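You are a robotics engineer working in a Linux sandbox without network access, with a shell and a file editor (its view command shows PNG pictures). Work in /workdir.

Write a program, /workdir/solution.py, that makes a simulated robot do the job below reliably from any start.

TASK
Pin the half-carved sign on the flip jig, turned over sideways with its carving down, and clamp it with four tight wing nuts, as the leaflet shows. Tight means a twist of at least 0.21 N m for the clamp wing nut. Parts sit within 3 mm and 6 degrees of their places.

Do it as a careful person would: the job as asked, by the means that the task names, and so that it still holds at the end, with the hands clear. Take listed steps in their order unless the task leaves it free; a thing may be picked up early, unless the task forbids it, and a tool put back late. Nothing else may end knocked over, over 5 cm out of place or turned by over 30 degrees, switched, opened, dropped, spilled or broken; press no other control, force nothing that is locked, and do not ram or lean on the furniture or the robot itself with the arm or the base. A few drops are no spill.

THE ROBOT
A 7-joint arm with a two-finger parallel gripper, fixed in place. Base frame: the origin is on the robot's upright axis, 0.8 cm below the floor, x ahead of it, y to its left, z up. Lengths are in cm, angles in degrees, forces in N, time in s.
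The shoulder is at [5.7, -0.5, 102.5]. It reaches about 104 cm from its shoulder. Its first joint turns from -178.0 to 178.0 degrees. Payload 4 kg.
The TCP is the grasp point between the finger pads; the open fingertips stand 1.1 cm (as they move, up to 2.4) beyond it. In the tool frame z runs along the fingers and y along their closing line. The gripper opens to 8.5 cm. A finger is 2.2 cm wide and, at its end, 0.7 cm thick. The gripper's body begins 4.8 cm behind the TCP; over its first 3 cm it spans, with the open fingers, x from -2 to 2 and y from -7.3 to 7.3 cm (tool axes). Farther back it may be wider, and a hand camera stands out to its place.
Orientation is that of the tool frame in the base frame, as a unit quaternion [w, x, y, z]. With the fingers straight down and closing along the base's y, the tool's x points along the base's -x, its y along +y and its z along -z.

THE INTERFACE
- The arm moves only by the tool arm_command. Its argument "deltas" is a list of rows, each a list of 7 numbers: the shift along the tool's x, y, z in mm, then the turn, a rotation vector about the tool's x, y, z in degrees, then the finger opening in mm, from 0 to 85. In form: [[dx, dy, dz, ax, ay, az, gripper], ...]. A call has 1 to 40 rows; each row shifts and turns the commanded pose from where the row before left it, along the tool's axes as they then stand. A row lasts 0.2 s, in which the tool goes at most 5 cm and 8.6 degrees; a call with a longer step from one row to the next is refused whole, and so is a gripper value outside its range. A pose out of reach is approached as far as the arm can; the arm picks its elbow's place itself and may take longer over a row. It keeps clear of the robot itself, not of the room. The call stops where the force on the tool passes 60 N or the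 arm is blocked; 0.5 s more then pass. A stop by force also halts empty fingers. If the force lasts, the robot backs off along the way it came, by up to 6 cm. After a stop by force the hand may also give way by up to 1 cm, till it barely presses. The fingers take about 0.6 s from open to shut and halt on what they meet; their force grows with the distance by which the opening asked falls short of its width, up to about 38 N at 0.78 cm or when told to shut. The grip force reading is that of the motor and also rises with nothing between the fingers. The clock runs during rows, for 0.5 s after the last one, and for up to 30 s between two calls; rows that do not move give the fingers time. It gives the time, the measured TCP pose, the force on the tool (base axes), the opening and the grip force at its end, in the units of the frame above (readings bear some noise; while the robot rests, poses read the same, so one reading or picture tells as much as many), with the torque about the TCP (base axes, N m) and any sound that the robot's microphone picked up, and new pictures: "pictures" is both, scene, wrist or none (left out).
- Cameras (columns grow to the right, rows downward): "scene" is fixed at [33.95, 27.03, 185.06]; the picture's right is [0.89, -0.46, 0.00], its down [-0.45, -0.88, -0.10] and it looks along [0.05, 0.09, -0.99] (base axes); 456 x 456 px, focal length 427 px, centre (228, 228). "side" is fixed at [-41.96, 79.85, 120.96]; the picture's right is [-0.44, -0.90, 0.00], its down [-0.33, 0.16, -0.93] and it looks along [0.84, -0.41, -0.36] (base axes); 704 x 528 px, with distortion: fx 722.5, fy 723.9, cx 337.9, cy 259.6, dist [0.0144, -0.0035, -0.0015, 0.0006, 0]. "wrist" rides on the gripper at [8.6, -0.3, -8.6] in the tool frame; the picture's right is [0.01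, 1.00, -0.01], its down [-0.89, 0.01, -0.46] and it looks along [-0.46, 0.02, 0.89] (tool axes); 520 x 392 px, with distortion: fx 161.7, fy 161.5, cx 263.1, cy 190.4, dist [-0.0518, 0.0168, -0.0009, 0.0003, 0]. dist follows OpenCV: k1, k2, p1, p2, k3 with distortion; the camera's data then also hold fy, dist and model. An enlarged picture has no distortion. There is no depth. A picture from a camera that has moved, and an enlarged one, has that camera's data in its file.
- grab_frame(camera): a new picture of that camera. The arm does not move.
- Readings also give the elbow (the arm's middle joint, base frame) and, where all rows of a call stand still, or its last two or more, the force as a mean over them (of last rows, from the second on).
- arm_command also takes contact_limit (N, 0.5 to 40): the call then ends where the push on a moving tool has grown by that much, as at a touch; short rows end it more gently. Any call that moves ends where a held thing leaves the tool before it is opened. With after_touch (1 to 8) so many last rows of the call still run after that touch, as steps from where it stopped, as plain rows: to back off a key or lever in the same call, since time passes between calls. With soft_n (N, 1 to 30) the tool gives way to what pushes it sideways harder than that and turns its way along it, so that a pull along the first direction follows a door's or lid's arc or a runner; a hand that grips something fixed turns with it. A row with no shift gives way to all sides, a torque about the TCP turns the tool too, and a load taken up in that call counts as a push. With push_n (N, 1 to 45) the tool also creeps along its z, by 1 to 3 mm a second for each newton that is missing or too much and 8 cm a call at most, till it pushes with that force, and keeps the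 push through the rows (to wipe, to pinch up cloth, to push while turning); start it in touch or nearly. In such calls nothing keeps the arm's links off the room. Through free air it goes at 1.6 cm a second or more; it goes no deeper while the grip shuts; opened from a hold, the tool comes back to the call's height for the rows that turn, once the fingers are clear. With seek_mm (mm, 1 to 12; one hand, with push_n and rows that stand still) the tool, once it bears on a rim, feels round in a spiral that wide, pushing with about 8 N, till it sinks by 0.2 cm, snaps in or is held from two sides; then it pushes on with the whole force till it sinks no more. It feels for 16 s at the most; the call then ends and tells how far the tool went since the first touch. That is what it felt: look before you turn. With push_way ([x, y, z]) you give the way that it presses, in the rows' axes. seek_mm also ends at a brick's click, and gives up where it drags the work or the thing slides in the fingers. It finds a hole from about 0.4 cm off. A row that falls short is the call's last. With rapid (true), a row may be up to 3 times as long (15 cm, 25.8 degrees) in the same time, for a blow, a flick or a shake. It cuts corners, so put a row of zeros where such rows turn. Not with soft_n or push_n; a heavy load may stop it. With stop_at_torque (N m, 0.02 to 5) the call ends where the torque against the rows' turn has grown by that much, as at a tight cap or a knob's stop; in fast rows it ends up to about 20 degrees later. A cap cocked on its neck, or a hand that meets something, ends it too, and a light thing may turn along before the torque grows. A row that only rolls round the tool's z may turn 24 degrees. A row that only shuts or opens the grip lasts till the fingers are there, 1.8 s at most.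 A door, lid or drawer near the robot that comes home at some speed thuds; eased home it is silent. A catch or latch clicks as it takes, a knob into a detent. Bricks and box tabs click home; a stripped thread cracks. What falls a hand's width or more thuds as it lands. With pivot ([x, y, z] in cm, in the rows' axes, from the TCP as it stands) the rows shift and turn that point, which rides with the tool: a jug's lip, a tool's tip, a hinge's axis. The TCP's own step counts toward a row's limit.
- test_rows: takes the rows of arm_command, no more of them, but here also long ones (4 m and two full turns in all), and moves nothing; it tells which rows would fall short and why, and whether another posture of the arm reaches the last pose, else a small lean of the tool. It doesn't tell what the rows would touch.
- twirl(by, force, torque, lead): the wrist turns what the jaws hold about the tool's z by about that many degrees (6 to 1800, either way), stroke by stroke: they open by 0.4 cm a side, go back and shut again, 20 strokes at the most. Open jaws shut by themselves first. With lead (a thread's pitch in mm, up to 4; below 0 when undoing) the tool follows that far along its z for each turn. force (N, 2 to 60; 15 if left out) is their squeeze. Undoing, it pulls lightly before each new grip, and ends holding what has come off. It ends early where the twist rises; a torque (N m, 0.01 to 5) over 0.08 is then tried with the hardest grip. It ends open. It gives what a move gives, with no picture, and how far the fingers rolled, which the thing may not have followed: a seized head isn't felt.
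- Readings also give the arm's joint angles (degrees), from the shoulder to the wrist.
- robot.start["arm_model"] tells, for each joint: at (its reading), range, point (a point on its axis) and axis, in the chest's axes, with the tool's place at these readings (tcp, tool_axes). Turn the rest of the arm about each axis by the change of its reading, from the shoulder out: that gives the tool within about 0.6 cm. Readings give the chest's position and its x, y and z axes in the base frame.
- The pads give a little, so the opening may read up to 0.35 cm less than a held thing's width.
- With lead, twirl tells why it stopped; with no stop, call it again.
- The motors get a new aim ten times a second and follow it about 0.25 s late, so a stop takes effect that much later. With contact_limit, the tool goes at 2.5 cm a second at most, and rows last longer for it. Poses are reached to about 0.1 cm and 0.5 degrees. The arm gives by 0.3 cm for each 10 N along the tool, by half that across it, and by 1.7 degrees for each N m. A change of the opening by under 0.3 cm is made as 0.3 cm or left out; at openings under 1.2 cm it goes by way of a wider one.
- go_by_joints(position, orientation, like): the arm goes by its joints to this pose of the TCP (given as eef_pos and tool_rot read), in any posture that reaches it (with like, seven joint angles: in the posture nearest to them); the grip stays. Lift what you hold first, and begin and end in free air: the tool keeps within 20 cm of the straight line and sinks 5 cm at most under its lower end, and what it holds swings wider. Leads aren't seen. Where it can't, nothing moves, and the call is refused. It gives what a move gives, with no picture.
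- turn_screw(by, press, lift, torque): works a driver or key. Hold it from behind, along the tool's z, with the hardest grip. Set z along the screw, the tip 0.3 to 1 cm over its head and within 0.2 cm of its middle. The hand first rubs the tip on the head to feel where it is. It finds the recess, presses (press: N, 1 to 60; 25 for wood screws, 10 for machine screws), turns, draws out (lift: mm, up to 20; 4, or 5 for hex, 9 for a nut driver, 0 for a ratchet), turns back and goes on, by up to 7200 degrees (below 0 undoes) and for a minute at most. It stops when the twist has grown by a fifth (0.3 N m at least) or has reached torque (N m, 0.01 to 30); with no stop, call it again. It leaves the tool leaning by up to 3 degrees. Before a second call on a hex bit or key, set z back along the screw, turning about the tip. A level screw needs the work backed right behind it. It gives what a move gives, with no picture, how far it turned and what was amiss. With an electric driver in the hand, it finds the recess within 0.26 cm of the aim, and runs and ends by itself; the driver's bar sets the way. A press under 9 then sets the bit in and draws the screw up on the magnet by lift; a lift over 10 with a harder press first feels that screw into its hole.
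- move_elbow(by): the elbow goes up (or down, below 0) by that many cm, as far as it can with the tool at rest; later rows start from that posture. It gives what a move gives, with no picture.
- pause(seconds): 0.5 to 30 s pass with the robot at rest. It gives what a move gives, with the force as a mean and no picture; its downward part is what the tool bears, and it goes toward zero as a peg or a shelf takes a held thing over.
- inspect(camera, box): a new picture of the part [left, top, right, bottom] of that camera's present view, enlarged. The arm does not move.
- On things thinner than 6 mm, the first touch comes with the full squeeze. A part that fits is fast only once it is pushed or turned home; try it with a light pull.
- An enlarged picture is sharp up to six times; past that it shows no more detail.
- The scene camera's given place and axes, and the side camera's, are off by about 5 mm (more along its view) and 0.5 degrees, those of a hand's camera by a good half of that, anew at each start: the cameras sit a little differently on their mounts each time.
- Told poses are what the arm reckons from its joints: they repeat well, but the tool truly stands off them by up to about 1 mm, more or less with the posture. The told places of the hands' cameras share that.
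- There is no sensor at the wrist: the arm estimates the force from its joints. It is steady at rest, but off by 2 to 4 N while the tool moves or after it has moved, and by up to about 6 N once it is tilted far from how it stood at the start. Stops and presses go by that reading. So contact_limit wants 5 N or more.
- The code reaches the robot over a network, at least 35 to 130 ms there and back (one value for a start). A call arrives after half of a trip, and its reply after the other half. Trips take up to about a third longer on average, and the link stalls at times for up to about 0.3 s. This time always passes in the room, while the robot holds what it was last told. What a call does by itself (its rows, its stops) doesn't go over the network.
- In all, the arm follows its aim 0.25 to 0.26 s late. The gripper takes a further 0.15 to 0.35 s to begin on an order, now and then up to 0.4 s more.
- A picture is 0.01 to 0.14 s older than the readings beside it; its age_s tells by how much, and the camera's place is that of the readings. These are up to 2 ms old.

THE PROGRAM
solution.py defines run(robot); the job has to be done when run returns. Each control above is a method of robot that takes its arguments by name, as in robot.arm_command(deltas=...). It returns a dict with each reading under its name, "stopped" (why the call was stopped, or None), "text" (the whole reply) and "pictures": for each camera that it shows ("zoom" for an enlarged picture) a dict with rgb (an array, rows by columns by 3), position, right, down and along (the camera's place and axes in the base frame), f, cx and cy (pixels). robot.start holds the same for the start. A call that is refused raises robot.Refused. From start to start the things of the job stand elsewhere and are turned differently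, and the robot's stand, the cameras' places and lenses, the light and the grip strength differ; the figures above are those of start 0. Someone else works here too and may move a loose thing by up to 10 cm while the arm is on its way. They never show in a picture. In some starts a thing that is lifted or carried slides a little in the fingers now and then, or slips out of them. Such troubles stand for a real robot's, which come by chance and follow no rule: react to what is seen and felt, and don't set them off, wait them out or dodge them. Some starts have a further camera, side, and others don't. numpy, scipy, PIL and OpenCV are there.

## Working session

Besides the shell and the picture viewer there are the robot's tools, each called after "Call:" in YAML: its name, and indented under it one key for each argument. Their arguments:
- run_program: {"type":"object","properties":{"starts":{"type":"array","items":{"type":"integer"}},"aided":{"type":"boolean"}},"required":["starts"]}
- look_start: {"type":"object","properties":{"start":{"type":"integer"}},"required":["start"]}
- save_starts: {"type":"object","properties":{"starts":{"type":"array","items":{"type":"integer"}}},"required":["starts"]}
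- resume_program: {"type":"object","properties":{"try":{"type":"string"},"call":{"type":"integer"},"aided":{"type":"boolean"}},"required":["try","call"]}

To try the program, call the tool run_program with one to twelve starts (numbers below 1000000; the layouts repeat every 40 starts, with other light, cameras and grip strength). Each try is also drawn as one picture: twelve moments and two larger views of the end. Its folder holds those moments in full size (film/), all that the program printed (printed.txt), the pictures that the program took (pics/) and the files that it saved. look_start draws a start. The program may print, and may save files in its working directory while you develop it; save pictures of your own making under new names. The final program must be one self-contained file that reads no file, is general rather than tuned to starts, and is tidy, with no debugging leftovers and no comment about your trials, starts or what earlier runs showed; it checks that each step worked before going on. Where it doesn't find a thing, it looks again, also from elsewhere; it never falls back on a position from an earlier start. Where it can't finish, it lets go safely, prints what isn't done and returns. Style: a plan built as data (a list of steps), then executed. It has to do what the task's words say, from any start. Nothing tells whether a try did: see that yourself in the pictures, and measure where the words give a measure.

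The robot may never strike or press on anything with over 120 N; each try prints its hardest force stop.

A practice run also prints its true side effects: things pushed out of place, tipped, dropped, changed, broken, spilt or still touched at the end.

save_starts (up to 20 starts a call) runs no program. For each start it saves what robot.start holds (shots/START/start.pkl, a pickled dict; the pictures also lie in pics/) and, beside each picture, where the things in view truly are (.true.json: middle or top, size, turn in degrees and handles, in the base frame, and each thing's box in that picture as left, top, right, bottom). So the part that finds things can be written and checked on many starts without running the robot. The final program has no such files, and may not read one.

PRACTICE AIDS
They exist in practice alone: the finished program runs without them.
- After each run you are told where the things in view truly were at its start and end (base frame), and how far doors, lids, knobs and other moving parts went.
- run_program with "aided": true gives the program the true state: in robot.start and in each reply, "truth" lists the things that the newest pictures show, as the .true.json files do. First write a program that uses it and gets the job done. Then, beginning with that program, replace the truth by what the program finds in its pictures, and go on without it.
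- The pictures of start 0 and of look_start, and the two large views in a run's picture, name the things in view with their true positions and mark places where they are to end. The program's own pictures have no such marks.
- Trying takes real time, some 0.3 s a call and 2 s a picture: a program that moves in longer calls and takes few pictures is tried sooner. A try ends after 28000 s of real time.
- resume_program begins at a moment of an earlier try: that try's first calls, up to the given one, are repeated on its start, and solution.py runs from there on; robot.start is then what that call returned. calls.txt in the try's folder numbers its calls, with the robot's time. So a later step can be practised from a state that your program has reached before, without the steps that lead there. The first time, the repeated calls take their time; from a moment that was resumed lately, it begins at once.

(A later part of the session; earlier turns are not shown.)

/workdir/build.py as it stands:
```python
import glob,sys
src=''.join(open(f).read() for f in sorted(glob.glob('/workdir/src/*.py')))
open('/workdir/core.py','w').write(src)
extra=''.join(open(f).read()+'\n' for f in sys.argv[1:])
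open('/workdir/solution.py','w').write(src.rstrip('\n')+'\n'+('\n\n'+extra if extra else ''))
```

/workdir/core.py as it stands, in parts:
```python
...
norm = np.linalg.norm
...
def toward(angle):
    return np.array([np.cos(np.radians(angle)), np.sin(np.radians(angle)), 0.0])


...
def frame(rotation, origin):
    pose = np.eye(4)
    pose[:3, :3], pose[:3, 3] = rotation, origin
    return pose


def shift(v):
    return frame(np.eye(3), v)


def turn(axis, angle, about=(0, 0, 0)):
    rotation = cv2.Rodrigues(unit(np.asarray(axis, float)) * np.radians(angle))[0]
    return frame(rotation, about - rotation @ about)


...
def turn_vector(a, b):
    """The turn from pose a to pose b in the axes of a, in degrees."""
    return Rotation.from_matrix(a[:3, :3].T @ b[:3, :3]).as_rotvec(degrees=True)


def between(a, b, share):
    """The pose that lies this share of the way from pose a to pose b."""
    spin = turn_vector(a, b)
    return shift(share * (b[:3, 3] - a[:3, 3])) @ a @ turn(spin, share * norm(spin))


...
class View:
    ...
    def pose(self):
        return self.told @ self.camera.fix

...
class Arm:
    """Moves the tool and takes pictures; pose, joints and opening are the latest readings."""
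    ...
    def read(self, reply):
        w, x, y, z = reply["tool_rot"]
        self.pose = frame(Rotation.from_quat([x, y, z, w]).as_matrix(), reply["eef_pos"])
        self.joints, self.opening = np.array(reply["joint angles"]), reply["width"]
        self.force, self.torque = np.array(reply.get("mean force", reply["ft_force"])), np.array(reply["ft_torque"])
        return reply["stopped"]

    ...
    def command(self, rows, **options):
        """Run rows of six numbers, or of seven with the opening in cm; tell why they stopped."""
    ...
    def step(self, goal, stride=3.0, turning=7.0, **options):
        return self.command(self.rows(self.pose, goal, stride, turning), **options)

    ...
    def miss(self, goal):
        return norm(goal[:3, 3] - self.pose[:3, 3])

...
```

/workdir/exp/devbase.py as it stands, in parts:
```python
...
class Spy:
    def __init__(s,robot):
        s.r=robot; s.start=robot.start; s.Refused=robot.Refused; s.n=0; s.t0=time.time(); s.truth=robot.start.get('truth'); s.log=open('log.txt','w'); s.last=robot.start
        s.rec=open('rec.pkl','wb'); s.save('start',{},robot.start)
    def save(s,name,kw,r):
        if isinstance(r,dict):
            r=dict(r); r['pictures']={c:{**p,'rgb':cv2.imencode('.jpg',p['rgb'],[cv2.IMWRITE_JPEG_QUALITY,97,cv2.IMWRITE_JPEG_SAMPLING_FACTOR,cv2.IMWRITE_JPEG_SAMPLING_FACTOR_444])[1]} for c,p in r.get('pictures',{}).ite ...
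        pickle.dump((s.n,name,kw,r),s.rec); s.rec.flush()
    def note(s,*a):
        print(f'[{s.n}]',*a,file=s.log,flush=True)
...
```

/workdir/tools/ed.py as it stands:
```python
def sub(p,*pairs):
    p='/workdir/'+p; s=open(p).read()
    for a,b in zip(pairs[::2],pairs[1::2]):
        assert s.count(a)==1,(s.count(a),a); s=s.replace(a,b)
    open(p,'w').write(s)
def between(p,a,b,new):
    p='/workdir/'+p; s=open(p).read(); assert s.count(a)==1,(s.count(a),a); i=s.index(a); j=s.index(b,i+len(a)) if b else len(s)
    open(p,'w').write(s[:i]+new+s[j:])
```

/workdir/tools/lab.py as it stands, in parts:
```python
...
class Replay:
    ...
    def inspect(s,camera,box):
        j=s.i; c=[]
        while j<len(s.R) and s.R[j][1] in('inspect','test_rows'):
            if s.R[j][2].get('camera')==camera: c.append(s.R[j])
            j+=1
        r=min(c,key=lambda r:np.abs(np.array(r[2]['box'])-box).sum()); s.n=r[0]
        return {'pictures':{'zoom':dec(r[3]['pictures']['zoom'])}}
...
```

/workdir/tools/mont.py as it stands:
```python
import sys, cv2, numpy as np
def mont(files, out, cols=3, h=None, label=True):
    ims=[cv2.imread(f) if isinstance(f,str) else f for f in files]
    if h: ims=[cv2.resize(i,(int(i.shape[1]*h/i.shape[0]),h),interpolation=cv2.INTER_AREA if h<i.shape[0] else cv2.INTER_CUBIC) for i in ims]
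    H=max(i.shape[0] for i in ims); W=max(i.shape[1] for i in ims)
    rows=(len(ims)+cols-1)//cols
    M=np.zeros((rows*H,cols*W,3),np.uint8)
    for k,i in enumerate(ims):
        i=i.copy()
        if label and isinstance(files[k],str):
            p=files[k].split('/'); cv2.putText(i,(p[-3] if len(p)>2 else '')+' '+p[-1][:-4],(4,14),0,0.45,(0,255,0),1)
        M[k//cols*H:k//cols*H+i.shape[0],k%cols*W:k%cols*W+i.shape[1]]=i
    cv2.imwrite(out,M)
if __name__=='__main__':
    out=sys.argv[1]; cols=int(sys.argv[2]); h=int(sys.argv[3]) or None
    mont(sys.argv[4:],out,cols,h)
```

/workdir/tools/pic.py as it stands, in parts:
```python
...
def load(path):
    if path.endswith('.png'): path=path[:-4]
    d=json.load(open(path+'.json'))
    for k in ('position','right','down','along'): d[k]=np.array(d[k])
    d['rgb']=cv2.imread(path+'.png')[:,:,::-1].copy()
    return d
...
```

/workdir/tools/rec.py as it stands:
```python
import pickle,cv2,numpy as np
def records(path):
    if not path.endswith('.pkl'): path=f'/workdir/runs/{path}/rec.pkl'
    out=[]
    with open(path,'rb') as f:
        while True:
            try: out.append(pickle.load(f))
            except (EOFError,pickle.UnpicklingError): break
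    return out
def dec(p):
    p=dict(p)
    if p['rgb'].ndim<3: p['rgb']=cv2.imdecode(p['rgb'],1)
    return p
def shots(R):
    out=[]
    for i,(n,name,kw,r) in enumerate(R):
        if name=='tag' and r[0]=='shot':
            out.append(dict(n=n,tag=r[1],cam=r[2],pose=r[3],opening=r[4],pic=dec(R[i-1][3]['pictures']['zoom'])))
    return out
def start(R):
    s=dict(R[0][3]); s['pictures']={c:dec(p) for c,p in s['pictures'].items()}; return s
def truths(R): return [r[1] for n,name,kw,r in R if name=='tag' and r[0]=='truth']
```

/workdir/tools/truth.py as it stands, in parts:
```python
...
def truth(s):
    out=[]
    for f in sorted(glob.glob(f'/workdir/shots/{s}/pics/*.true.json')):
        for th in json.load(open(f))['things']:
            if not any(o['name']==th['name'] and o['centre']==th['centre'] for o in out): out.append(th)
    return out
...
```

View /workdir/view/m.png

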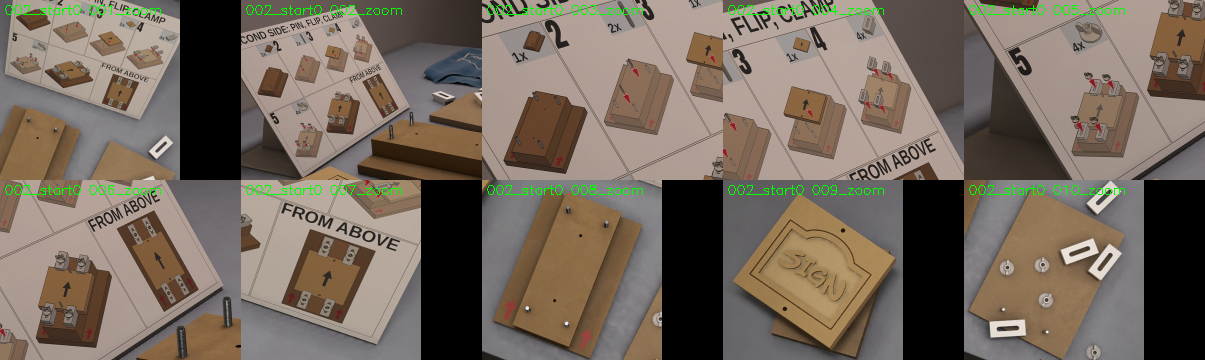

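```bash
cd /workdir && python3 -c "
import cv2,sys
sys.path.append('tools')
from mont import mont
a=cv2.imread('runs/002_start0/pics/004_zoom.png')[150:480,150:560]
b=cv2.imread('runs/002_start0/pics/006_zoom.png')[180:510,70:380]
mont([cv2.resize(x,None,fx=2,fy=2,interpolation=cv2.INTER_CUBIC) for x in (a,b)],'view/m.png',2)
"
```

```text
(no output)
```

View /workdir/view/m.png

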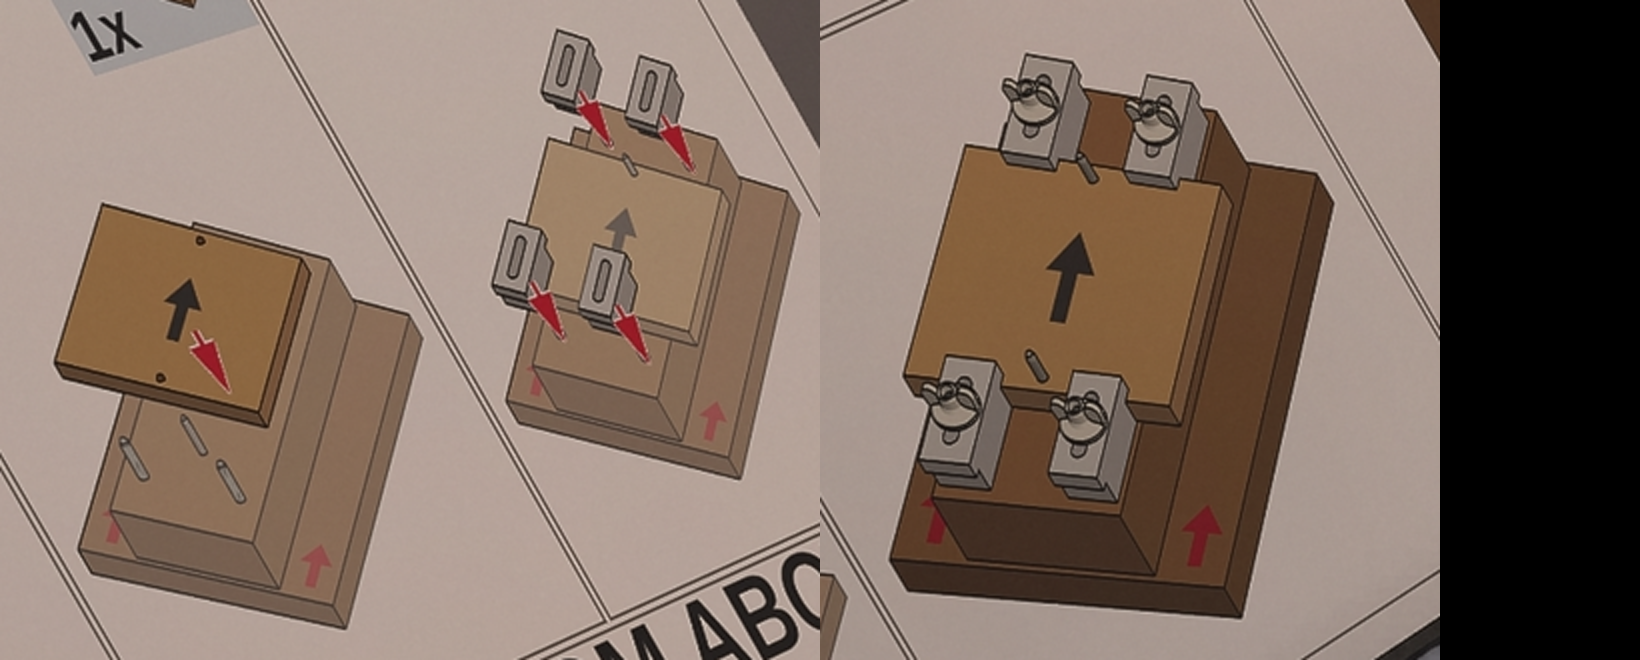

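```bash
cd /workdir && cat > /tmp/t.py <<'E'
exec(open('/workdir/tools/lab.py').read())
R=records('010_start7')
def P(r):
    w,x,y,z=r['tool_rot']; return frame(Rotation.from_quat([x,y,z,w]).as_matrix(),r['eef_pos'])
cmd=P(R[0][3]); prev=cmd
for n,name,kw,r in R:
    if name=='arm_command':
        c0=cmd
        for row in kw['deltas']:
            cmd=cmd@shift(np.array(row[:3])/10)@turn(row[3:6],norm(row[3:6]))
        p=P(r)
        if n>50: print(n,'dcmd',cmd[:3,3]-c0[:3,3],turn_vector(c0,cmd).round(1),'dmeas',p[:3,3]-prev[:3,3],'err',p[:3,3]-cmd[:3,3],turn_vector(cmd,p).round(2),bool(r['stopped']))
        prev=p
        if r['stopped']: cmd=p
    elif name=='go_by_joints': cmd=prev=P(r)
E
python3 /tmp/t.py
```

```text
53 dcmd [0. 0. 0.] [0. 0. 0.] dmeas [ 0.    0.01 -0.01] err [-0.078 -0.04   0.161] [-0.11  0.14 -0.26] False
54 dcmd [ 35.366  23.162 -11.477] [0.1 0.1 5.1] dmeas [ 35.4   23.07 -11.76] err [-0.044 -0.132 -0.123] [-0.35  0.16  0.18] False
55 dcmd [-0.144  0.217  0.206] [0. 0. 0.] dmeas [-0.19  0.29  0.3 ] err [-0.09  -0.059 -0.029] [-0.24  0.36  0.18] False
56 dcmd [ 0.051 -0.021 -6.744] [0. 0. 0.] dmeas [ 0.02 -0.08 -6.82] err [-0.121 -0.118 -0.105] [-0.24  0.36  0.18] False
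58 dcmd [-1.995  3.459  0.102] [  0.3  -0.1 -90.4] dmeas [-1.99  3.51  0.13] err [-0.116 -0.066 -0.077] [-0.39 -0.13 -0.01] False
60 dcmd [0. 0. 0.] [0. 0. 0.] dmeas [ 0.   -0.02  0.13] err [-0.116 -0.086  0.053] [-0.39 -0.13  0.1 ] False
61 dcmd [ 0.02  -0.047 -2.053] [-0.  -0.1 30.3] dmeas [ 0.07 -0.05 -2.15] err [-0.066 -0.09  -0.044] [-0.28 -0.03  0.1 ] False
63 dcmd [-0.046  0.002 -2.603] [0. 0. 0.] dmeas [-0.13 -0.02 -2.58] err [-0.151 -0.111 -0.021] [-0.28 -0.03 -0.01] False
64 dcmd [ 0.083  0.013 -0.823] [0. 0. 0.] dmeas [ 0.07  0.04 -0.81] err [-0.164 -0.084 -0.009] [-0.28 -0.03 -0.01] False
65 dcmd [0. 0. 0.] [0. 0. 0.] dmeas [-0.01  0.   -0.01] err [-0.174 -0.084 -0.019] [-0.28 -0.03 -0.01] False
66 dcmd [-0.001 -0.012  2.5  ] [0. 0. 0.] dmeas [ 0.07 -0.03  2.56] err [-0.103 -0.102  0.041] [-0.28 -0.03 -0.01] False
67 dcmd [-0.005 -0.047  9.455] [0. 0. 0.] dmeas [0.01 0.   9.49] err [-0.088 -0.055  0.076] [-0.17 -0.03 -0.13] False
68 dcmd [-2.312 31.428  0.057] [ -0.6   0.3 -28.9] dmeas [-2.36 31.36 -0.21] err [-0.136 -0.123 -0.191] [-0.15 -0.37 -0.03] False
69 dcmd [-0.     0.091 -5.097] [0. 0. 0.] dmeas [ 0.05  0.12 -5.09] err [-0.085 -0.093 -0.185] [-0.1  -0.12 -0.03] False
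72 dcmd [-0.1   -0.035 -1.061] [0. 0. 0.] dmeas [-0.18  0.06 -1.02] err [-0.166  0.002 -0.144] [-0.07 -0.23 -0.03] False
73 dcmd [ 0.1   -0.113 -0.541] [0. 0. 0.] dmeas [ 0.2  -0.24 -0.52] err [-0.066 -0.125 -0.123] [-0.07 -0.23  0.08] False
74 dcmd [-0.1    0.126 -0.27 ] [0. 0. 0.] dmeas [-0.14  0.17 -0.3 ] err [-0.106 -0.081 -0.153] [-0.07 -0.23 -0.03] False
75 dcmd [ 0.043 -0.04  -1.452] [0. 0. 0.] dmeas [ 0.01 -0.02 -0.28] err [-0.139 -0.061  1.02 ] [-0.1  -0.12 -0.03] True
76 dcmd [0. 0. 0.] [0. 0. 0.] dmeas [0. 0. 0.] err [0. 0. 0.] [ 0.03 -0.11  0.11] False
77 dcmd [-0.019  0.017  3.5  ] [0. 0. 0.] dmeas [-0.03  0.01  3.54] err [-0.011 -0.007  0.04 ] [0. 0. 0.] False
79 dcmd [0. 0. 0.] [0. 0. 0.] dmeas [ 0.    0.01 -0.01] err [-0.011  0.003  0.03 ] [0. 0. 0.] False
80 dcmd [ 0.073  0.027 -0.907] [0. 0. 0.] dmeas [ 0.07  0.08 -0.99] err [-0.014  0.056 -0.053] [ 0.03 -0.11 -0.  ] False
81 dcmd [ 0.006 -0.052 -1.717] [0. 0. 0.] dmeas [ 0.23  0.12 -0.74] err [0.21  0.227 0.925] [0.11 0.5  0.11] False
82 dcmd [0.027 0.024 4.   ] [0. 0. 0.] dmeas [-0.16 -0.21  3.18] err [ 0.023 -0.006  0.105] [-0.   -0.    0.11] False
83 dcmd [0. 0. 0.] [0. 0. 0.] dmeas [0.   0.01 0.  ] err [0.023 0.004 0.105] [0. 0. 0.] False
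85 dcmd [0. 0. 0.] [0. 0. 0.] dmeas [ 0.    0.   -0.01] err [0.023 0.004 0.095] [0. 0. 0.] False
86 dcmd [0.    0.    2.415] [0. 0. 0.] dmeas [-0.11  0.06  2.42] err [-0.087  0.064  0.099] [0.11 0.03 0.  ] False
87 dcmd [  8.618 -42.273   0.082] [ 0.1 -0.3 88.9] dmeas [  8.6  -42.33   0.2 ] err [-0.105  0.006  0.218] [-0.03 -0.21  0.09] False
88 dcmd [ 0.033  0.037 -6.853] [0. 0. 0.] dmeas [ 0.03  0.05 -6.87] err [-0.108  0.019  0.201] [-0.07 -0.05 -0.07] False
90 dcmd [-2.019  3.467  0.013] [  0.1   0.  -89.9] dmeas [-1.94  3.45 -0.06] err [-0.029  0.002  0.128] [-0.17 -0.13 -0.01] False
92 dcmd [0. 0. 0.] [0. 0. 0.] dmeas [-0.02 -0.01  0.04] err [-0.049 -0.008  0.168] [-0.17 -0.13  0.1 ] False
93 dcmd [-0.023 -0.008 -1.894] [ 0.2  0.  30. ] dmeas [-0.05  0.03 -1.96] err [-0.076  0.03   0.102] [-0.1   0.09  0.33] False
95 dcmd [ 0.023 -0.041 -2.634] [0. 0. 0.] dmeas [ 0.04 -0.07 -2.62] err [-0.059  0.001  0.117] [-0.1   0.09  0.22] False
96 dcmd [-0.015  0.026 -0.814] [0. 0. 0.] dmeas [-0.05  0.03 -0.82] err [-0.094  0.004  0.111] [-0.1   0.09  0.22] False
97 dcmd [0. 0. 0.] [0. 0. 0.] dmeas [-0.01  0.    0.  ] err [-0.104  0.004  0.111] [-0.1   0.09  0.22] False
98 dcmd [ 0.004 -0.004  2.5  ] [0. 0. 0.] dmeas [ 0.01 -0.04  2.52] err [-0.098 -0.031  0.131] [-0.1   0.2   0.22] False
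99 dcmd [ 0.034 -0.016  9.565] [0. 0. 0.] dmeas [-0.01 -0.03  9.52] err [-0.142 -0.046  0.086] [-0.1   0.09  0.22] False
100 dcmd [-15.552  30.037   0.119] [ -0.4   0.3 -38.8] dmeas [-15.49  30.04   0.1 ] err [-0.08  -0.042  0.067] [-0.33 -0.27  0.09] False
101 dcmd [ 0.052  0.096 -5.335] [0. 0. 0.] dmeas [ 0.07  0.12 -5.37] err [-0.062 -0.018  0.031] [-0.22 -0.24  0.2 ] False
104 dcmd [-0.034 -0.064 -1.061] [0. 0. 0.] dmeas [ 0.   -0.02 -1.01] err [-0.029  0.027  0.082] [-0.22 -0.24  0.2 ] False
105 dcmd [-0.058 -0.048 -0.551] [0. 0. 0.] dmeas [-0.12 -0.09 -0.55] err [-0.09  -0.015  0.083] [-0.22 -0.24  0.2 ] False
106 dcmd [ 0.061  0.041 -0.25 ] [0. 0. 0.] dmeas [ 0.12  0.01 -0.27] err [-0.032 -0.046  0.063] [-0.26 -0.13  0.2 ] False
107 dcmd [-0.068  0.034 -1.443] [0. 0. 0.] dmeas [ 0.02  0.05 -0.33] err [ 0.056 -0.03   1.176] [-0.26 -0.13  0.2 ] True
108 dcmd [0. 0. 0.] [0. 0. 0.] dmeas [0. 0. 0.] err [0. 0. 0.] [0. 0. 0.] False
109 dcmd [-0.029  0.019  3.5  ] [0. 0. 0.] dmeas [-0.1   0.03  3.51] err [-0.071  0.011  0.01 ] [0. 0. 0.] False
111 dcmd [0. 0. 0.] [0. 0. 0.] dmeas [ 0.    0.   -0.02] err [-0.071  0.011 -0.01 ] [0. 0. 0.] False
112 dcmd [ 0.174 -0.01  -0.791] [0. 0. 0.] dmeas [ 0.15 -0.03 -0.82] err [-0.095 -0.009 -0.039] [0. 0. 0.] False
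113 dcmd [ 0.024  0.02  -1.771] [0. 0. 0.] dmeas [ 0.3   0.28 -0.81] err [0.181 0.251 0.922] [-0.01  0.73 -0.1 ] False
114 dcmd [0.04  0.031 4.   ] [0. 0. 0.] dmeas [-0.21 -0.28  3.07] err [-0.069 -0.06  -0.007] [0.07 0.15 0.  ] False
115 dcmd [0. 0. 0.] [0. 0. 0.] dmeas [ 0.01  0.   -0.02] err [-0.059 -0.06  -0.027] [0. 0. 0.] False
```

```bash
cd /workdir && cat tools/truth.py; cat > /tmp/t.py <<'E'
import json,glob,numpy as np
def wrap(a): return (a+180)%360-180
for st in range(20):
    T={}
    for s2 in (st,st+40):
      for f in glob.glob(f'/workdir/shots/{s2}/pics/*.true.json'):
        d=json.load(open(f)); d=d['things'] if isinstance(d,dict) else d
        for t in d: T.setdefault(t['name'],t)
    J,S,B=T['flip jig'],T.get('half-carved sign'),T.get('batten board'); s=J['size'][1]/28
    sh=np.array([5.7,-.5]); pj=np.array(J['centre'][:2])-sh; ps=np.array(S['centre'][:2])-sh
    az=lambda p:np.degrees(np.arctan2(p[1],p[0]))
    o=f"{st:2d} s={s:.3f} jig r={np.hypot(*pj):.0f} y-vs-radial={wrap(J['yaw']+90-az(pj)):4.0f} | sign r={np.hypot(*ps):.0f} az={az(ps):.0f} yaw-vs-jig={wrap(S['yaw']-J['yaw']):4.0f} size/s={np.round(np.array(S['size'])/s,1)} h={(S['foot_top_z'][0]-J['foot_top_z'][0]):.1f} d={np.hypot(*(ps-pj)):.0f}"
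    if B:
        a=np.radians(B['yaw']); d=np.array(S['centre'][:2])-B['centre'][:2]; d=np.array([[np.cos(a),np.sin(a)],[-np.sin(a),np.cos(a)]])@d
        o+=f" | B {B['size']} rel={np.round(np.array(B['size'])/B['size'][1]*17,2)} yaw={wrap(B['yaw']-J['yaw']):.0f} off={d.round(1)} signyaw={wrap(S['yaw']-B['yaw']):.0f}"
    print(o)
E
python3 /tmp/t.py
```

```text
import json,glob,numpy as np
def truth(s):
    out=[]
    for f in sorted(glob.glob(f'/workdir/shots/{s}/pics/*.true.json')):
        for th in json.load(open(f))['things']:
            if not any(o['name']==th['name'] and o['centre']==th['centre'] for o in out): out.append(th)
    return out
def brief(s):
    T=truth(s); g=lambda n:[t for t in T if t['name']==n]
    j=g('flip jig')[0]; sg=g('half-carved sign')
    sg=sg[0] if sg else dict(centre=None,yaw=0,tilt=0)
    b=g('batten board'); l=g('leaflet'); cb=g('clamp board')
    return f"{s} jig {j['centre'][:2]} {j['yaw']:.0f} s={j['size'][1]/28:.3f} z={j['foot_top_z'][0]} sign {sg['centre']} {sg['yaw']:.0f} t{sg['tilt']} bat {(b[0]['centre'][:2],b[0]['size'],b[0]['yaw']) if b else ''} leaf {(l[0]['centre'][:2],l[0]['yaw']) if l else ''} pins {[t['tilt'] for t in g('dowel pin')]} cl {[t['tilt'] for t in g('toe clamp')]} nut {[t['tilt'] for t in g('clamp wing nut')]}"
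if __name__=='__main__':
    import sys
    for s in sys.argv[1:]: print(brief(s))
 0 s=1.036 jig r=61 y-vs-radial= -13 | sign r=79 az=74 yaw-vs-jig= -13 size/s=[16.  15.   1.2] h=5.5 d=31
 1 s=1.046 jig r=50 y-vs-radial=  -9 | sign r=60 az=75 yaw-vs-jig= -37 size/s=[16.  15.   1.2] h=5.6 d=26 | B [13.3, 16.0, 5.6] rel=[14.13 17.    5.95] yaw=9 off=[ 1.6 -2.1] signyaw=-46
 2 s=1.018 jig r=60 y-vs-radial= -12 | sign r=59 az=73 yaw-vs-jig=  34 size/s=[16.  15.   1.2] h=5.5 d=22 | B [12.6, 18.3, 5.5] rel=[11.7  17.    5.11] yaw=15 off=[ 1.  -2.5] signyaw=19
 3 s=1.021 jig r=63 y-vs-radial=   3 | sign r=77 az=60 yaw-vs-jig=  73 size/s=[16.1 15.   1.2] h=5.3 d=25
 4 s=1.079 jig r=53 y-vs-radial= -11 | sign r=69 az=73 yaw-vs-jig= -98 size/s=[16.  15.   1.2] h=5.5 d=31
 5 s=1.064 jig r=51 y-vs-radial= -14 | sign r=61 az=83 yaw-vs-jig= 167 size/s=[16.  14.9  1.2] h=6.2 d=30
 6 s=0.968 jig r=58 y-vs-radial=  -8 | sign r=67 az=76 yaw-vs-jig=  31 size/s=[16.  15.   1.2] h=6.1 d=24
 7 s=0.943 jig r=53 y-vs-radial=  11 | sign r=70 az=54 yaw-vs-jig=  -9 size/s=[16.  15.   1.2] h=5.8 d=29
 8 s=1.029 jig r=53 y-vs-radial= 159 | sign r=65 az=81 yaw-vs-jig=  -7 size/s=[16.  15.   1.2] h=5.4 d=24
 9 s=1.025 jig r=58 y-vs-radial= -14 | sign r=69 az=89 yaw-vs-jig= -70 size/s=[16.  15.   1.2] h=5.6 d=24 | B [13.4, 17.2, 5.6] rel=[13.24 17.    5.53] yaw=19 off=[1.1 0.5] signyaw=-89
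10 s=1.021 jig r=53 y-vs-radial=  -1 | sign r=56 az=87 yaw-vs-jig=-137 size/s=[16.1 15.   1.2] h=5.4 d=33 | B [12.9, 17.7, 5.4] rel=[12.39 17.    5.19] yaw=-17 off=[-1.6 -1.6] signyaw=-120
11 s=1.046 jig r=47 y-vs-radial= 167 | sign r=57 az=78 yaw-vs-jig= 158 size/s=[16.  15.   1.2] h=5.5 d=22 | B [13.3, 16.5, 5.5] rel=[13.7  17.    5.67] yaw=-177 off=[2.1 0. ] signyaw=-25
12 s=1.032 jig r=51 y-vs-radial=  11 | sign r=61 az=68 yaw-vs-jig=  91 size/s=[16.  15.   1.2] h=5.8 d=27 | B [12.9, 18.0, 5.8] rel=[12.18 17.    5.48] yaw=0 off=[ 1.3 -1.7] signyaw=91
13 s=1.007 jig r=47 y-vs-radial=  -5 | sign r=62 az=72 yaw-vs-jig=  56 size/s=[16.  15.   1.2] h=5.6 d=25 | B [13.9, 18.0, 5.7] rel=[13.13 17.    5.38] yaw=17 off=[ 1.  -2.8] signyaw=39
14 s=1.057 jig r=61 y-vs-radial= -87 | sign r=59 az=67 yaw-vs-jig=-101 size/s=[16.  15.   1.2] h=5.4 d=27
15 s=0.993 jig r=60 y-vs-radial=-176 | sign r=61 az=72 yaw-vs-jig= 175 size/s=[16.  15.   1.2] h=5.3 d=24
16 s=0.982 jig r=46 y-vs-radial= 156 | sign r=53 az=74 yaw-vs-jig=-152 size/s=[16.  15.   1.2] h=5.9 d=27
17 s=0.954 jig r=47 y-vs-radial= -11 | sign r=56 az=74 yaw-vs-jig= 164 size/s=[16.  15.   1.2] h=5.3 d=27 | B [13.5, 16.6, 5.3] rel=[13.83 17.    5.43] yaw=5 off=[ 1.  -2.4] signyaw=159
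18 s=0.971 jig r=53 y-vs-radial=  -5 | sign r=69 az=81 yaw-vs-jig= 133 size/s=[16.1 15.   1.2] h=6.1 d=33
19 s=1.036 jig r=52 y-vs-radial= 164 | sign r=56 az=91 yaw-vs-jig= -66 size/s=[16.  15.   1.2] h=6.2 d=26
```

```bash
cd /workdir && python3 tools/mont.py view/m.png 5 300 $(for i in $(seq 0 19); do echo shots/$i/pics/000_scene.png; done); python3 -c "
import sys; sys.path.append('tools')
from truth import truth
for s in range(20): print(s,[(t['name'],t['centre'],t['size']) for t in truth(s) if t['name'] not in ('flip jig','half-carved sign','batten board','leaflet','clamp board','dowel pin','toe clamp','clamp wing nut')])"
```

```text
0 []
1 []
2 []
3 []
4 []
5 []
6 []
7 []
8 []
9 []
10 []
11 []
12 []
13 []
14 []
15 []
16 []
17 []
18 []
19 []
```

View /workdir/view/m.png

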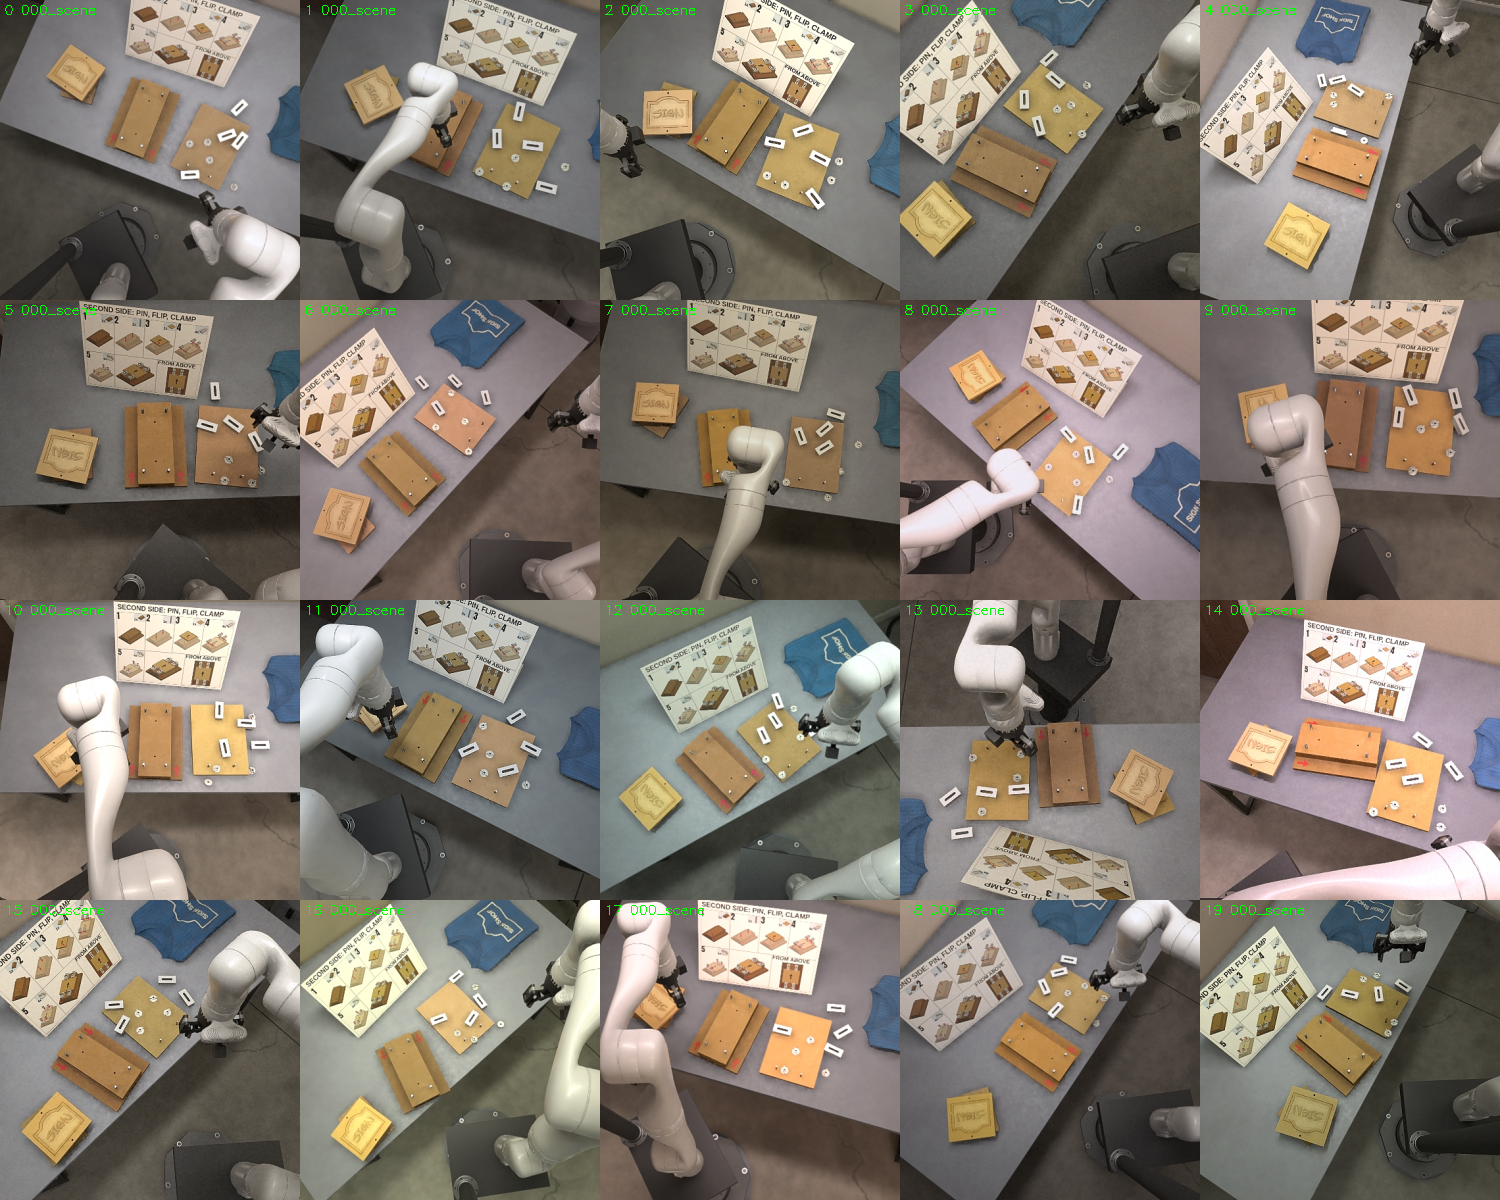

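```bash
cd /workdir && cat > exp/t_small.py <<'E'
def run(robot):
    r=Spy(robot)
    def P(x): return np.array(x['eef_pos'])
    x=r.arm_command(deltas=[[0,0,-20,0,0,0,0]]); p0=P(x)
    w,a,b,c=x['tool_rot']; R=Rotation.from_quat([a,b,c,w]).as_matrix()
    for ax in (0,1):
        out=[]; c=0
        for d in [.2]*8+[-.2]*14+[.2]*6:
            row=[0]*7; row[ax]=d; c+=d
            x=r.arm_command(deltas=[row]); e=(P(x)-p0)@R*10; out.append(f"{c:.1f}:({e[0]:.1f},{e[1]:.1f},{e[2]:.1f})")
        r.note('#',ax,' '.join(out))
    out=[]
    for k in range(10):
        x=r.arm_command(deltas=[[0,0,1,0,0,0,0]]); e=(P(x)-p0)@R*10; out.append(f"({e[0]:.1f},{e[1]:.1f},{e[2]:.1f})")
    r.note('# down',' '.join(out))
    x=r.inspect(camera='wrist',box=[200,150,300,225]); p=x['pictures']['zoom']; r.note('#',{k:v for k,v in p.items() if k!='rgb'},list(x.keys()))
    r.note('#',robot.start['arm_model']['range'])
E
python3 build.py exp/devbase.py exp/t_small.py
```

```text
(no output)
```

Call:
resume_program:
  try: "010_start7"
  call: 74

```text
start 7: the program ran to its end; ended at 131 s after 68 calls; force stops 0; side effects: flip pin0 is still touched; picture: runs/012_start7/film.png
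truly, at the start (base frame, cm): flip jig middle [50.3, 28.3, 77.4], turned -46.0 degrees; half-carved sign middle [46.6, 56.6, 79.7], turned -55.0 degrees; dowel pin middle [57.0, 1.3, 75.8], turned 165.0 degrees; dowel pin middle [61.2, -6.0, 75.8], turned 125.0 degrees; toe clamp middle [69.3, 10.1, 75.9], turned -33.0 degrees; toe clamp middle [71.1, 1.2, 75.9], turned -109.0 degrees; toe clamp middle [84.3, 5.2, 74.3], turned 20.0 degrees; toe clamp middle [76.6, 5.0, 75.9], turned 78.0 degrees; clamp wing nut middle [58.5, -10.3, 74.0], turned -112.0 degrees; clamp wing nut middle [53.4, 4.2, 75.6], turned -127.0 degrees; clamp wing nut middle [68.7, -8.7, 74.7], turned 71.0 degrees; clamp wing nut middle [80.5, -7.8, 74.0], turned 65.0 degrees; clamp board middle [67.7, 2.6, 74.2], turned -60.0 degrees
truly, at the end (base frame, cm): flip jig middle [50.3, 28.3, 77.4], turned -46.0 degrees; half-carved sign middle [46.6, 56.6, 79.7], turned -55.0 degrees; dowel pin middle [54.6, 32.7, 81.7], turned -166.0 degrees; dowel pin middle [61.2, -6.0, 75.8], turned 125.0 degrees; toe clamp middle [69.3, 10.1, 75.9], turned -33.0 degrees; toe clamp middle [71.1, 1.2, 75.9], turned -109.0 degrees; toe clamp middle [84.3, 5.2, 74.3], turned 20.0 degrees; toe clamp middle [76.6, 5.0, 75.9], turned 78.0 degrees; clamp wing nut middle [58.5, -10.3, 74.0], turned -112.0 degrees; clamp wing nut middle [53.4, 4.2, 75.6], turned -127.0 degrees; clamp wing nut middle [68.7, -8.7, 74.7], turned 71.0 degrees; clamp wing nut middle [80.5, -7.8, 74.0], turned 65.0 degrees; batten board middle [46.7, 55.2, 76.3], turned -82.0 degrees; leaflet middle [82.4, 44.0, 86.7], turned -63.0 degrees; clamp board middle [67.7, 2.6, 74.2], turned -60.0 degrees
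```

```bash
cd /workdir && grep '#' runs/012_start7/log.txt
```

```text
[29] # 0 0.2:(-0.5,-0.2,0.2) 0.4:(-0.5,-0.2,0.2) 0.6:(-0.5,-0.2,0.2) 0.8:(0.5,-0.3,0.2) 1.0:(0.4,-0.3,0.2) 1.2:(0.5,-0.2,0.2) 1.4:(0.5,-0.3,0.2) 1.6:(0.5,-0.2,0.2) 1.4:(0.5,-0.2,0.2) 1.2:(0.5,-0.2,0.2) 1.0:(0.5,-0.3,0.2) 0.8:(0.5,-0.2,0.2) 0.6:(0.5,-0.2,0.2) 0.4:(-0.6,-0.1,0.2) 0.2:(-0.6,-0.1,0.3) 0.0:(-0.6,-0.1,0.3) -0.2:(-0.6,-0.1,0.2) -0.4:(-0.6,-0.1,0.2) -0.6:(-1.8,0.3,0.3) -0.8:(-1.8,0.3,0.4) -1.0:(-1.8,0.3,0.4) -1.2:(-1.8,0.3,0.4) -1.0:(-1.8,0.3,0.4) -0.8:(-1.8,0.3,0.4) -0.6:(-1.8,0.3,0.4) -0.4:(-1.8,0.3,0.4) -0.2:(-0.4,-0.0,0.3) -0.0:(-0.4,-0.0,0.3)
[57] # 1 0.2:(-0.4,-0.0,0.3) 0.4:(-0.4,-0.0,0.3) 0.6:(-0.4,0.8,0.4) 0.8:(-0.5,0.6,0.4) 1.0:(-0.5,0.6,0.4) 1.2:(-0.5,0.6,0.4) 1.4:(-0.5,0.6,0.4) 1.6:(-0.1,2.0,0.3) 1.4:(-0.1,1.9,0.3) 1.2:(-0.4,1.1,0.2) 1.0:(-0.3,1.0,0.1) 0.8:(-0.3,1.0,0.2) 0.6:(-0.3,1.0,0.1) 0.4:(-0.3,1.0,0.1) 0.2:(-0.3,1.0,0.1) 0.0:(-0.6,-0.3,0.5) -0.2:(-0.6,-0.3,0.4) -0.4:(-0.6,-0.3,0.5) -0.6:(-0.6,-0.3,0.5) -0.8:(-0.6,-0.3,0.5) -1.0:(-0.6,-1.4,0.4) -1.2:(-0.5,-1.3,0.3) -1.0:(-0.5,-1.3,0.4) -0.8:(-0.5,-1.3,0.4) -0.6:(-0.7,-0.3,0.4) -0.4:(-0.7,-0.4,0.4) -0.2:(-0.7,-0.4,0.4) -0.0:(-0.7,-0.4,0.4)
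[67] # down (-0.5,-0.1,1.4) (-0.4,-0.3,2.7) (-0.5,-0.2,3.4) (-0.6,-0.2,3.6) (-0.3,-0.2,5.6) (-0.6,-0.4,6.6) (-0.6,-0.4,6.6) (-0.5,-0.2,7.9) (-0.6,-0.1,8.9) (-0.6,-0.3,9.9)
[68] # {'position': array([61.35, 36.08, 92.04]), 'right': array([ 0.501, -0.865,  0.007]), 'down': array([-0.801, -0.46 ,  0.383]), 'along': array([-0.328, -0.198, -0.924]), 'f': 878.8, 'cx': 230.5, 'cy': 238.0, 'age_s': 0.045} ['stopped', 'text', '5.15 times; it has an f, cx and cy of its own', 'pictures']
[68] # [[-175.0, 175.0], [-126.0, 126.0], [-175.0, 175.0], [2.0, 145.0], [-175.0, 175.0], [-117.0, 117.0], [-175.0, 175.0]]
```

```bash
cd /workdir && cat > exp/t_small.py <<'E'
def run(robot):
    r=Spy(robot); a=Arm(r); a.asked_opening=0
    home=frame(a.pose[:3,:3],(54.70,32.73,82.85))
    def rel(): return (a.pose[:3,3]-home[:3,3]+.2*Z).round(2)
    def to(g):
        a.step(g)
        for k in range(4):
            if a.miss(g)<.06: break
            a.step(between(a.pose,g,.5 if a.miss(g)<.2 else 1))
    for off,ang,seek in ((.08,0,0),(.12,180,0),(.15,90,0),(.18,270,0),(.22,0,0),(.15,0,2),(.2,90,2),(.2,200,3)):
        to(shift(off*toward(ang))@home); s0=rel()
        o=dict(push_n=14)
        if seek: o['seek_mm']=seek
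        st=a.command([[0]*6]*12,**o)
        r.note('#',off,ang,seek,'from',s0,'to',rel(),a.force,st,[l for l in r.last['text'].split('\n') if 'touch' in l or 'sank' in l or 'seek' in l])
        a.step(shift(1.4*Z)@a.pose)
E
python3 build.py exp/devbase.py exp/t_small.py
```

```text
(no output)
```

Call:
resume_program:
  try: "010_start7"
  call: 74

```text
start 7: the program crashed; ended at 78 s after 0 calls; force stops 0; side effects: flip pin0 is still touched; picture: runs/013_start7/film.png
truly, at the start (base frame, cm): flip jig middle [50.3, 28.3, 77.4], turned -46.0 degrees; half-carved sign middle [46.6, 56.6, 79.7], turned -55.0 degrees; dowel pin middle [57.0, 1.3, 75.8], turned 165.0 degrees; dowel pin middle [61.2, -6.0, 75.8], turned 125.0 degrees; toe clamp middle [69.3, 10.1, 75.9], turned -33.0 degrees; toe clamp middle [71.1, 1.2, 75.9], turned -109.0 degrees; toe clamp middle [84.3, 5.2, 74.3], turned 20.0 degrees; toe clamp middle [76.6, 5.0, 75.9], turned 78.0 degrees; clamp wing nut middle [58.5, -10.3, 74.0], turned -112.0 degrees; clamp wing nut middle [53.4, 4.2, 75.6], turned -127.0 degrees; clamp wing nut middle [68.7, -8.7, 74.7], turned 71.0 degrees; clamp wing nut middle [80.5, -7.8, 74.0], turned 65.0 degrees; clamp board middle [67.7, 2.6, 74.2], turned -60.0 degrees
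truly, at the end (base frame, cm): flip jig middle [50.3, 28.3, 77.4], turned -46.0 degrees; half-carved sign middle [46.6, 56.6, 79.7], turned -55.0 degrees; dowel pin middle [54.7, 32.7, 80.7], turned -166.0 degrees; dowel pin middle [61.2, -6.0, 75.8], turned 125.0 degrees; toe clamp middle [69.3, 10.1, 75.9], turned -33.0 degrees; toe clamp middle [71.1, 1.2, 75.9], turned -109.0 degrees; toe clamp middle [84.3, 5.2, 74.3], turned 20.0 degrees; toe clamp middle [76.6, 5.0, 75.9], turned 78.0 degrees; clamp wing nut middle [58.5, -10.3, 74.0], turned -112.0 degrees; clamp wing nut middle [53.4, 4.2, 75.6], turned -127.0 degrees; clamp wing nut middle [68.7, -8.7, 74.7], turned 71.0 degrees; clamp wing nut middle [80.5, -7.8, 74.0], turned 65.0 degrees; batten board middle [46.7, 55.2, 76.3], turned -82.0 degrees; leaflet middle [82.4, 44.0, 86.7], turned -63.0 degrees; clamp board middle [67.7, 2.6, 74.2], turned -60.0 degrees
Traceback (most recent call last):
  File "solution.py", line 1308, in run
    r=Spy(robot); a=Arm(r); a.asked_opening=0
                    ~~~^^^
  File "solution.py", line 576, in __init__
    self.scene = Camera("scene", pictures["scene"], slack(0.6, 1.2, 0.6, 0.6))
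                                 ~~~~~~~~^^^^^^^^^
KeyError: 'scene'
```

```bash
cd /workdir && grep '#' runs/013_start7/log.txt
```

```text
(no output)
```

```bash
cd /workdir && python3 - <<'E'
import sys; sys.path.append('tools')
from ed import *
sub('exp/devbase.py',"        s.rec=open('rec.pkl','wb'); s.save('start',{},robot.start)","""        s.start=dict(robot.start); s.start['pictures']=dict(s.start.get('pictures',{}))
        for c in ('scene','wrist'):
            if c not in s.start['pictures']: s.start['pictures'][c]=robot.grab_frame(camera=c)['pictures'][c]; s.n+=1
        s.rec=open('rec.pkl','wb'); s.save('start',{},s.start)""")
E
python3 build.py exp/devbase.py exp/t_small.py
```

```text
(no output)
```

Call:
resume_program:
  try: "010_start7"
  call: 74

```text
start 7: the program ran to its end; ended at 165 s after 39 calls; force stops 0; side effects: flip pin0 is still touched; picture: runs/014_start7/film.png
truly, at the start (base frame, cm): flip jig middle [50.3, 28.3, 77.4], turned -46.0 degrees; half-carved sign middle [46.6, 56.6, 79.7], turned -55.0 degrees; dowel pin middle [57.0, 1.3, 75.8], turned 165.0 degrees; dowel pin middle [61.2, -6.0, 75.8], turned 125.0 degrees; toe clamp middle [69.3, 10.1, 75.9], turned -33.0 degrees; toe clamp middle [71.1, 1.2, 75.9], turned -109.0 degrees; toe clamp middle [84.3, 5.2, 74.3], turned 20.0 degrees; toe clamp middle [76.6, 5.0, 75.9], turned 78.0 degrees; clamp wing nut middle [58.5, -10.3, 74.0], turned -112.0 degrees; clamp wing nut middle [53.4, 4.2, 75.6], turned -127.0 degrees; clamp wing nut middle [68.7, -8.7, 74.7], turned 71.0 degrees; clamp wing nut middle [80.5, -7.8, 74.0], turned 65.0 degrees; clamp board middle [67.7, 2.6, 74.2], turned -60.0 degrees
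truly, at the end (base frame, cm): flip jig middle [50.0, 28.2, 77.4], turned -45.0 degrees; half-carved sign middle [46.6, 56.6, 79.7], turned -55.0 degrees; dowel pin middle [54.5, 32.7, 81.5], turned -166.0 degrees; dowel pin middle [61.2, -6.0, 75.8], turned 125.0 degrees; toe clamp middle [69.3, 10.1, 75.9], turned -33.0 degrees; toe clamp middle [71.1, 1.2, 75.9], turned -109.0 degrees; toe clamp middle [84.3, 5.2, 74.3], turned 20.0 degrees; toe clamp middle [76.6, 5.0, 75.9], turned 78.0 degrees; clamp wing nut middle [58.5, -10.3, 74.0], turned -112.0 degrees; clamp wing nut middle [53.4, 4.2, 75.6], turned -127.0 degrees; clamp wing nut middle [68.7, -8.7, 74.7], turned 71.0 degrees; clamp wing nut middle [80.5, -7.8, 74.0], turned 65.0 degrees; batten board middle [46.7, 55.2, 76.3], turned -82.0 degrees; leaflet middle [82.4, 44.0, 86.7], turned -63.0 degrees; clamp board middle [67.7, 2.6, 74.2], turned -60.0 degrees
```

```bash
cd /workdir && grep '#' runs/014_start7/log.txt
```

```text
[4] # 0.08 0 0 from [0.12 0.   0.21] to [ 0.03 -0.01 -0.11] [-3.57 -0.86 12.02] None []
[7] # 0.12 180 0 from [-0.14 -0.03  0.2 ] to [ 0.02  0.02 -0.34] [-2.07 -1.67 11.22] None []
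[14] # 0.15 90 0 from [0.03 0.2  0.24] to [0.09 0.19 0.07] [-3.08 -1.38 12.85] None []
[18] # 0.18 270 0 from [-0.04 -0.18  0.23] to [ 0.08 -0.07  0.07] [-2.26  0.08 12.35] None []
[22] # 0.22 0 0 from [ 0.25 -0.04  0.23] to [0.32 0.01 0.08] [-2.94 -1.64 12.61] None []
[26] # 0.15 0 2 from [0.12 0.   0.22] to [ 0.05  0.   -0.39] [-3.9  -0.97  8.73] None ['the tool went since the first touch: [0.0, -0.01, -0.28]']
[32] # 0.2 90 2 from [-0.03  0.16  0.17] to [-0.02 -0.02 -0.47] [-0.42  0.78  8.61] None ['the tool went since the first touch: [-0.09, -0.25, -0.55]']
[38] # 0.2 200 3 from [-0.16 -0.08  0.15] to [-0.11 -0.04 -0.43] [-1.22  0.46  9.25] stopped in row 12: it sank and bears again, or is held from two sides; the commanded pose is now the measured one ['the tool went since the first touch: [0.05, -0.01, -0.28]', 'stopped in row 12: it sank and bears again, or is held from two sides; the commanded pose is now the measured one']
```

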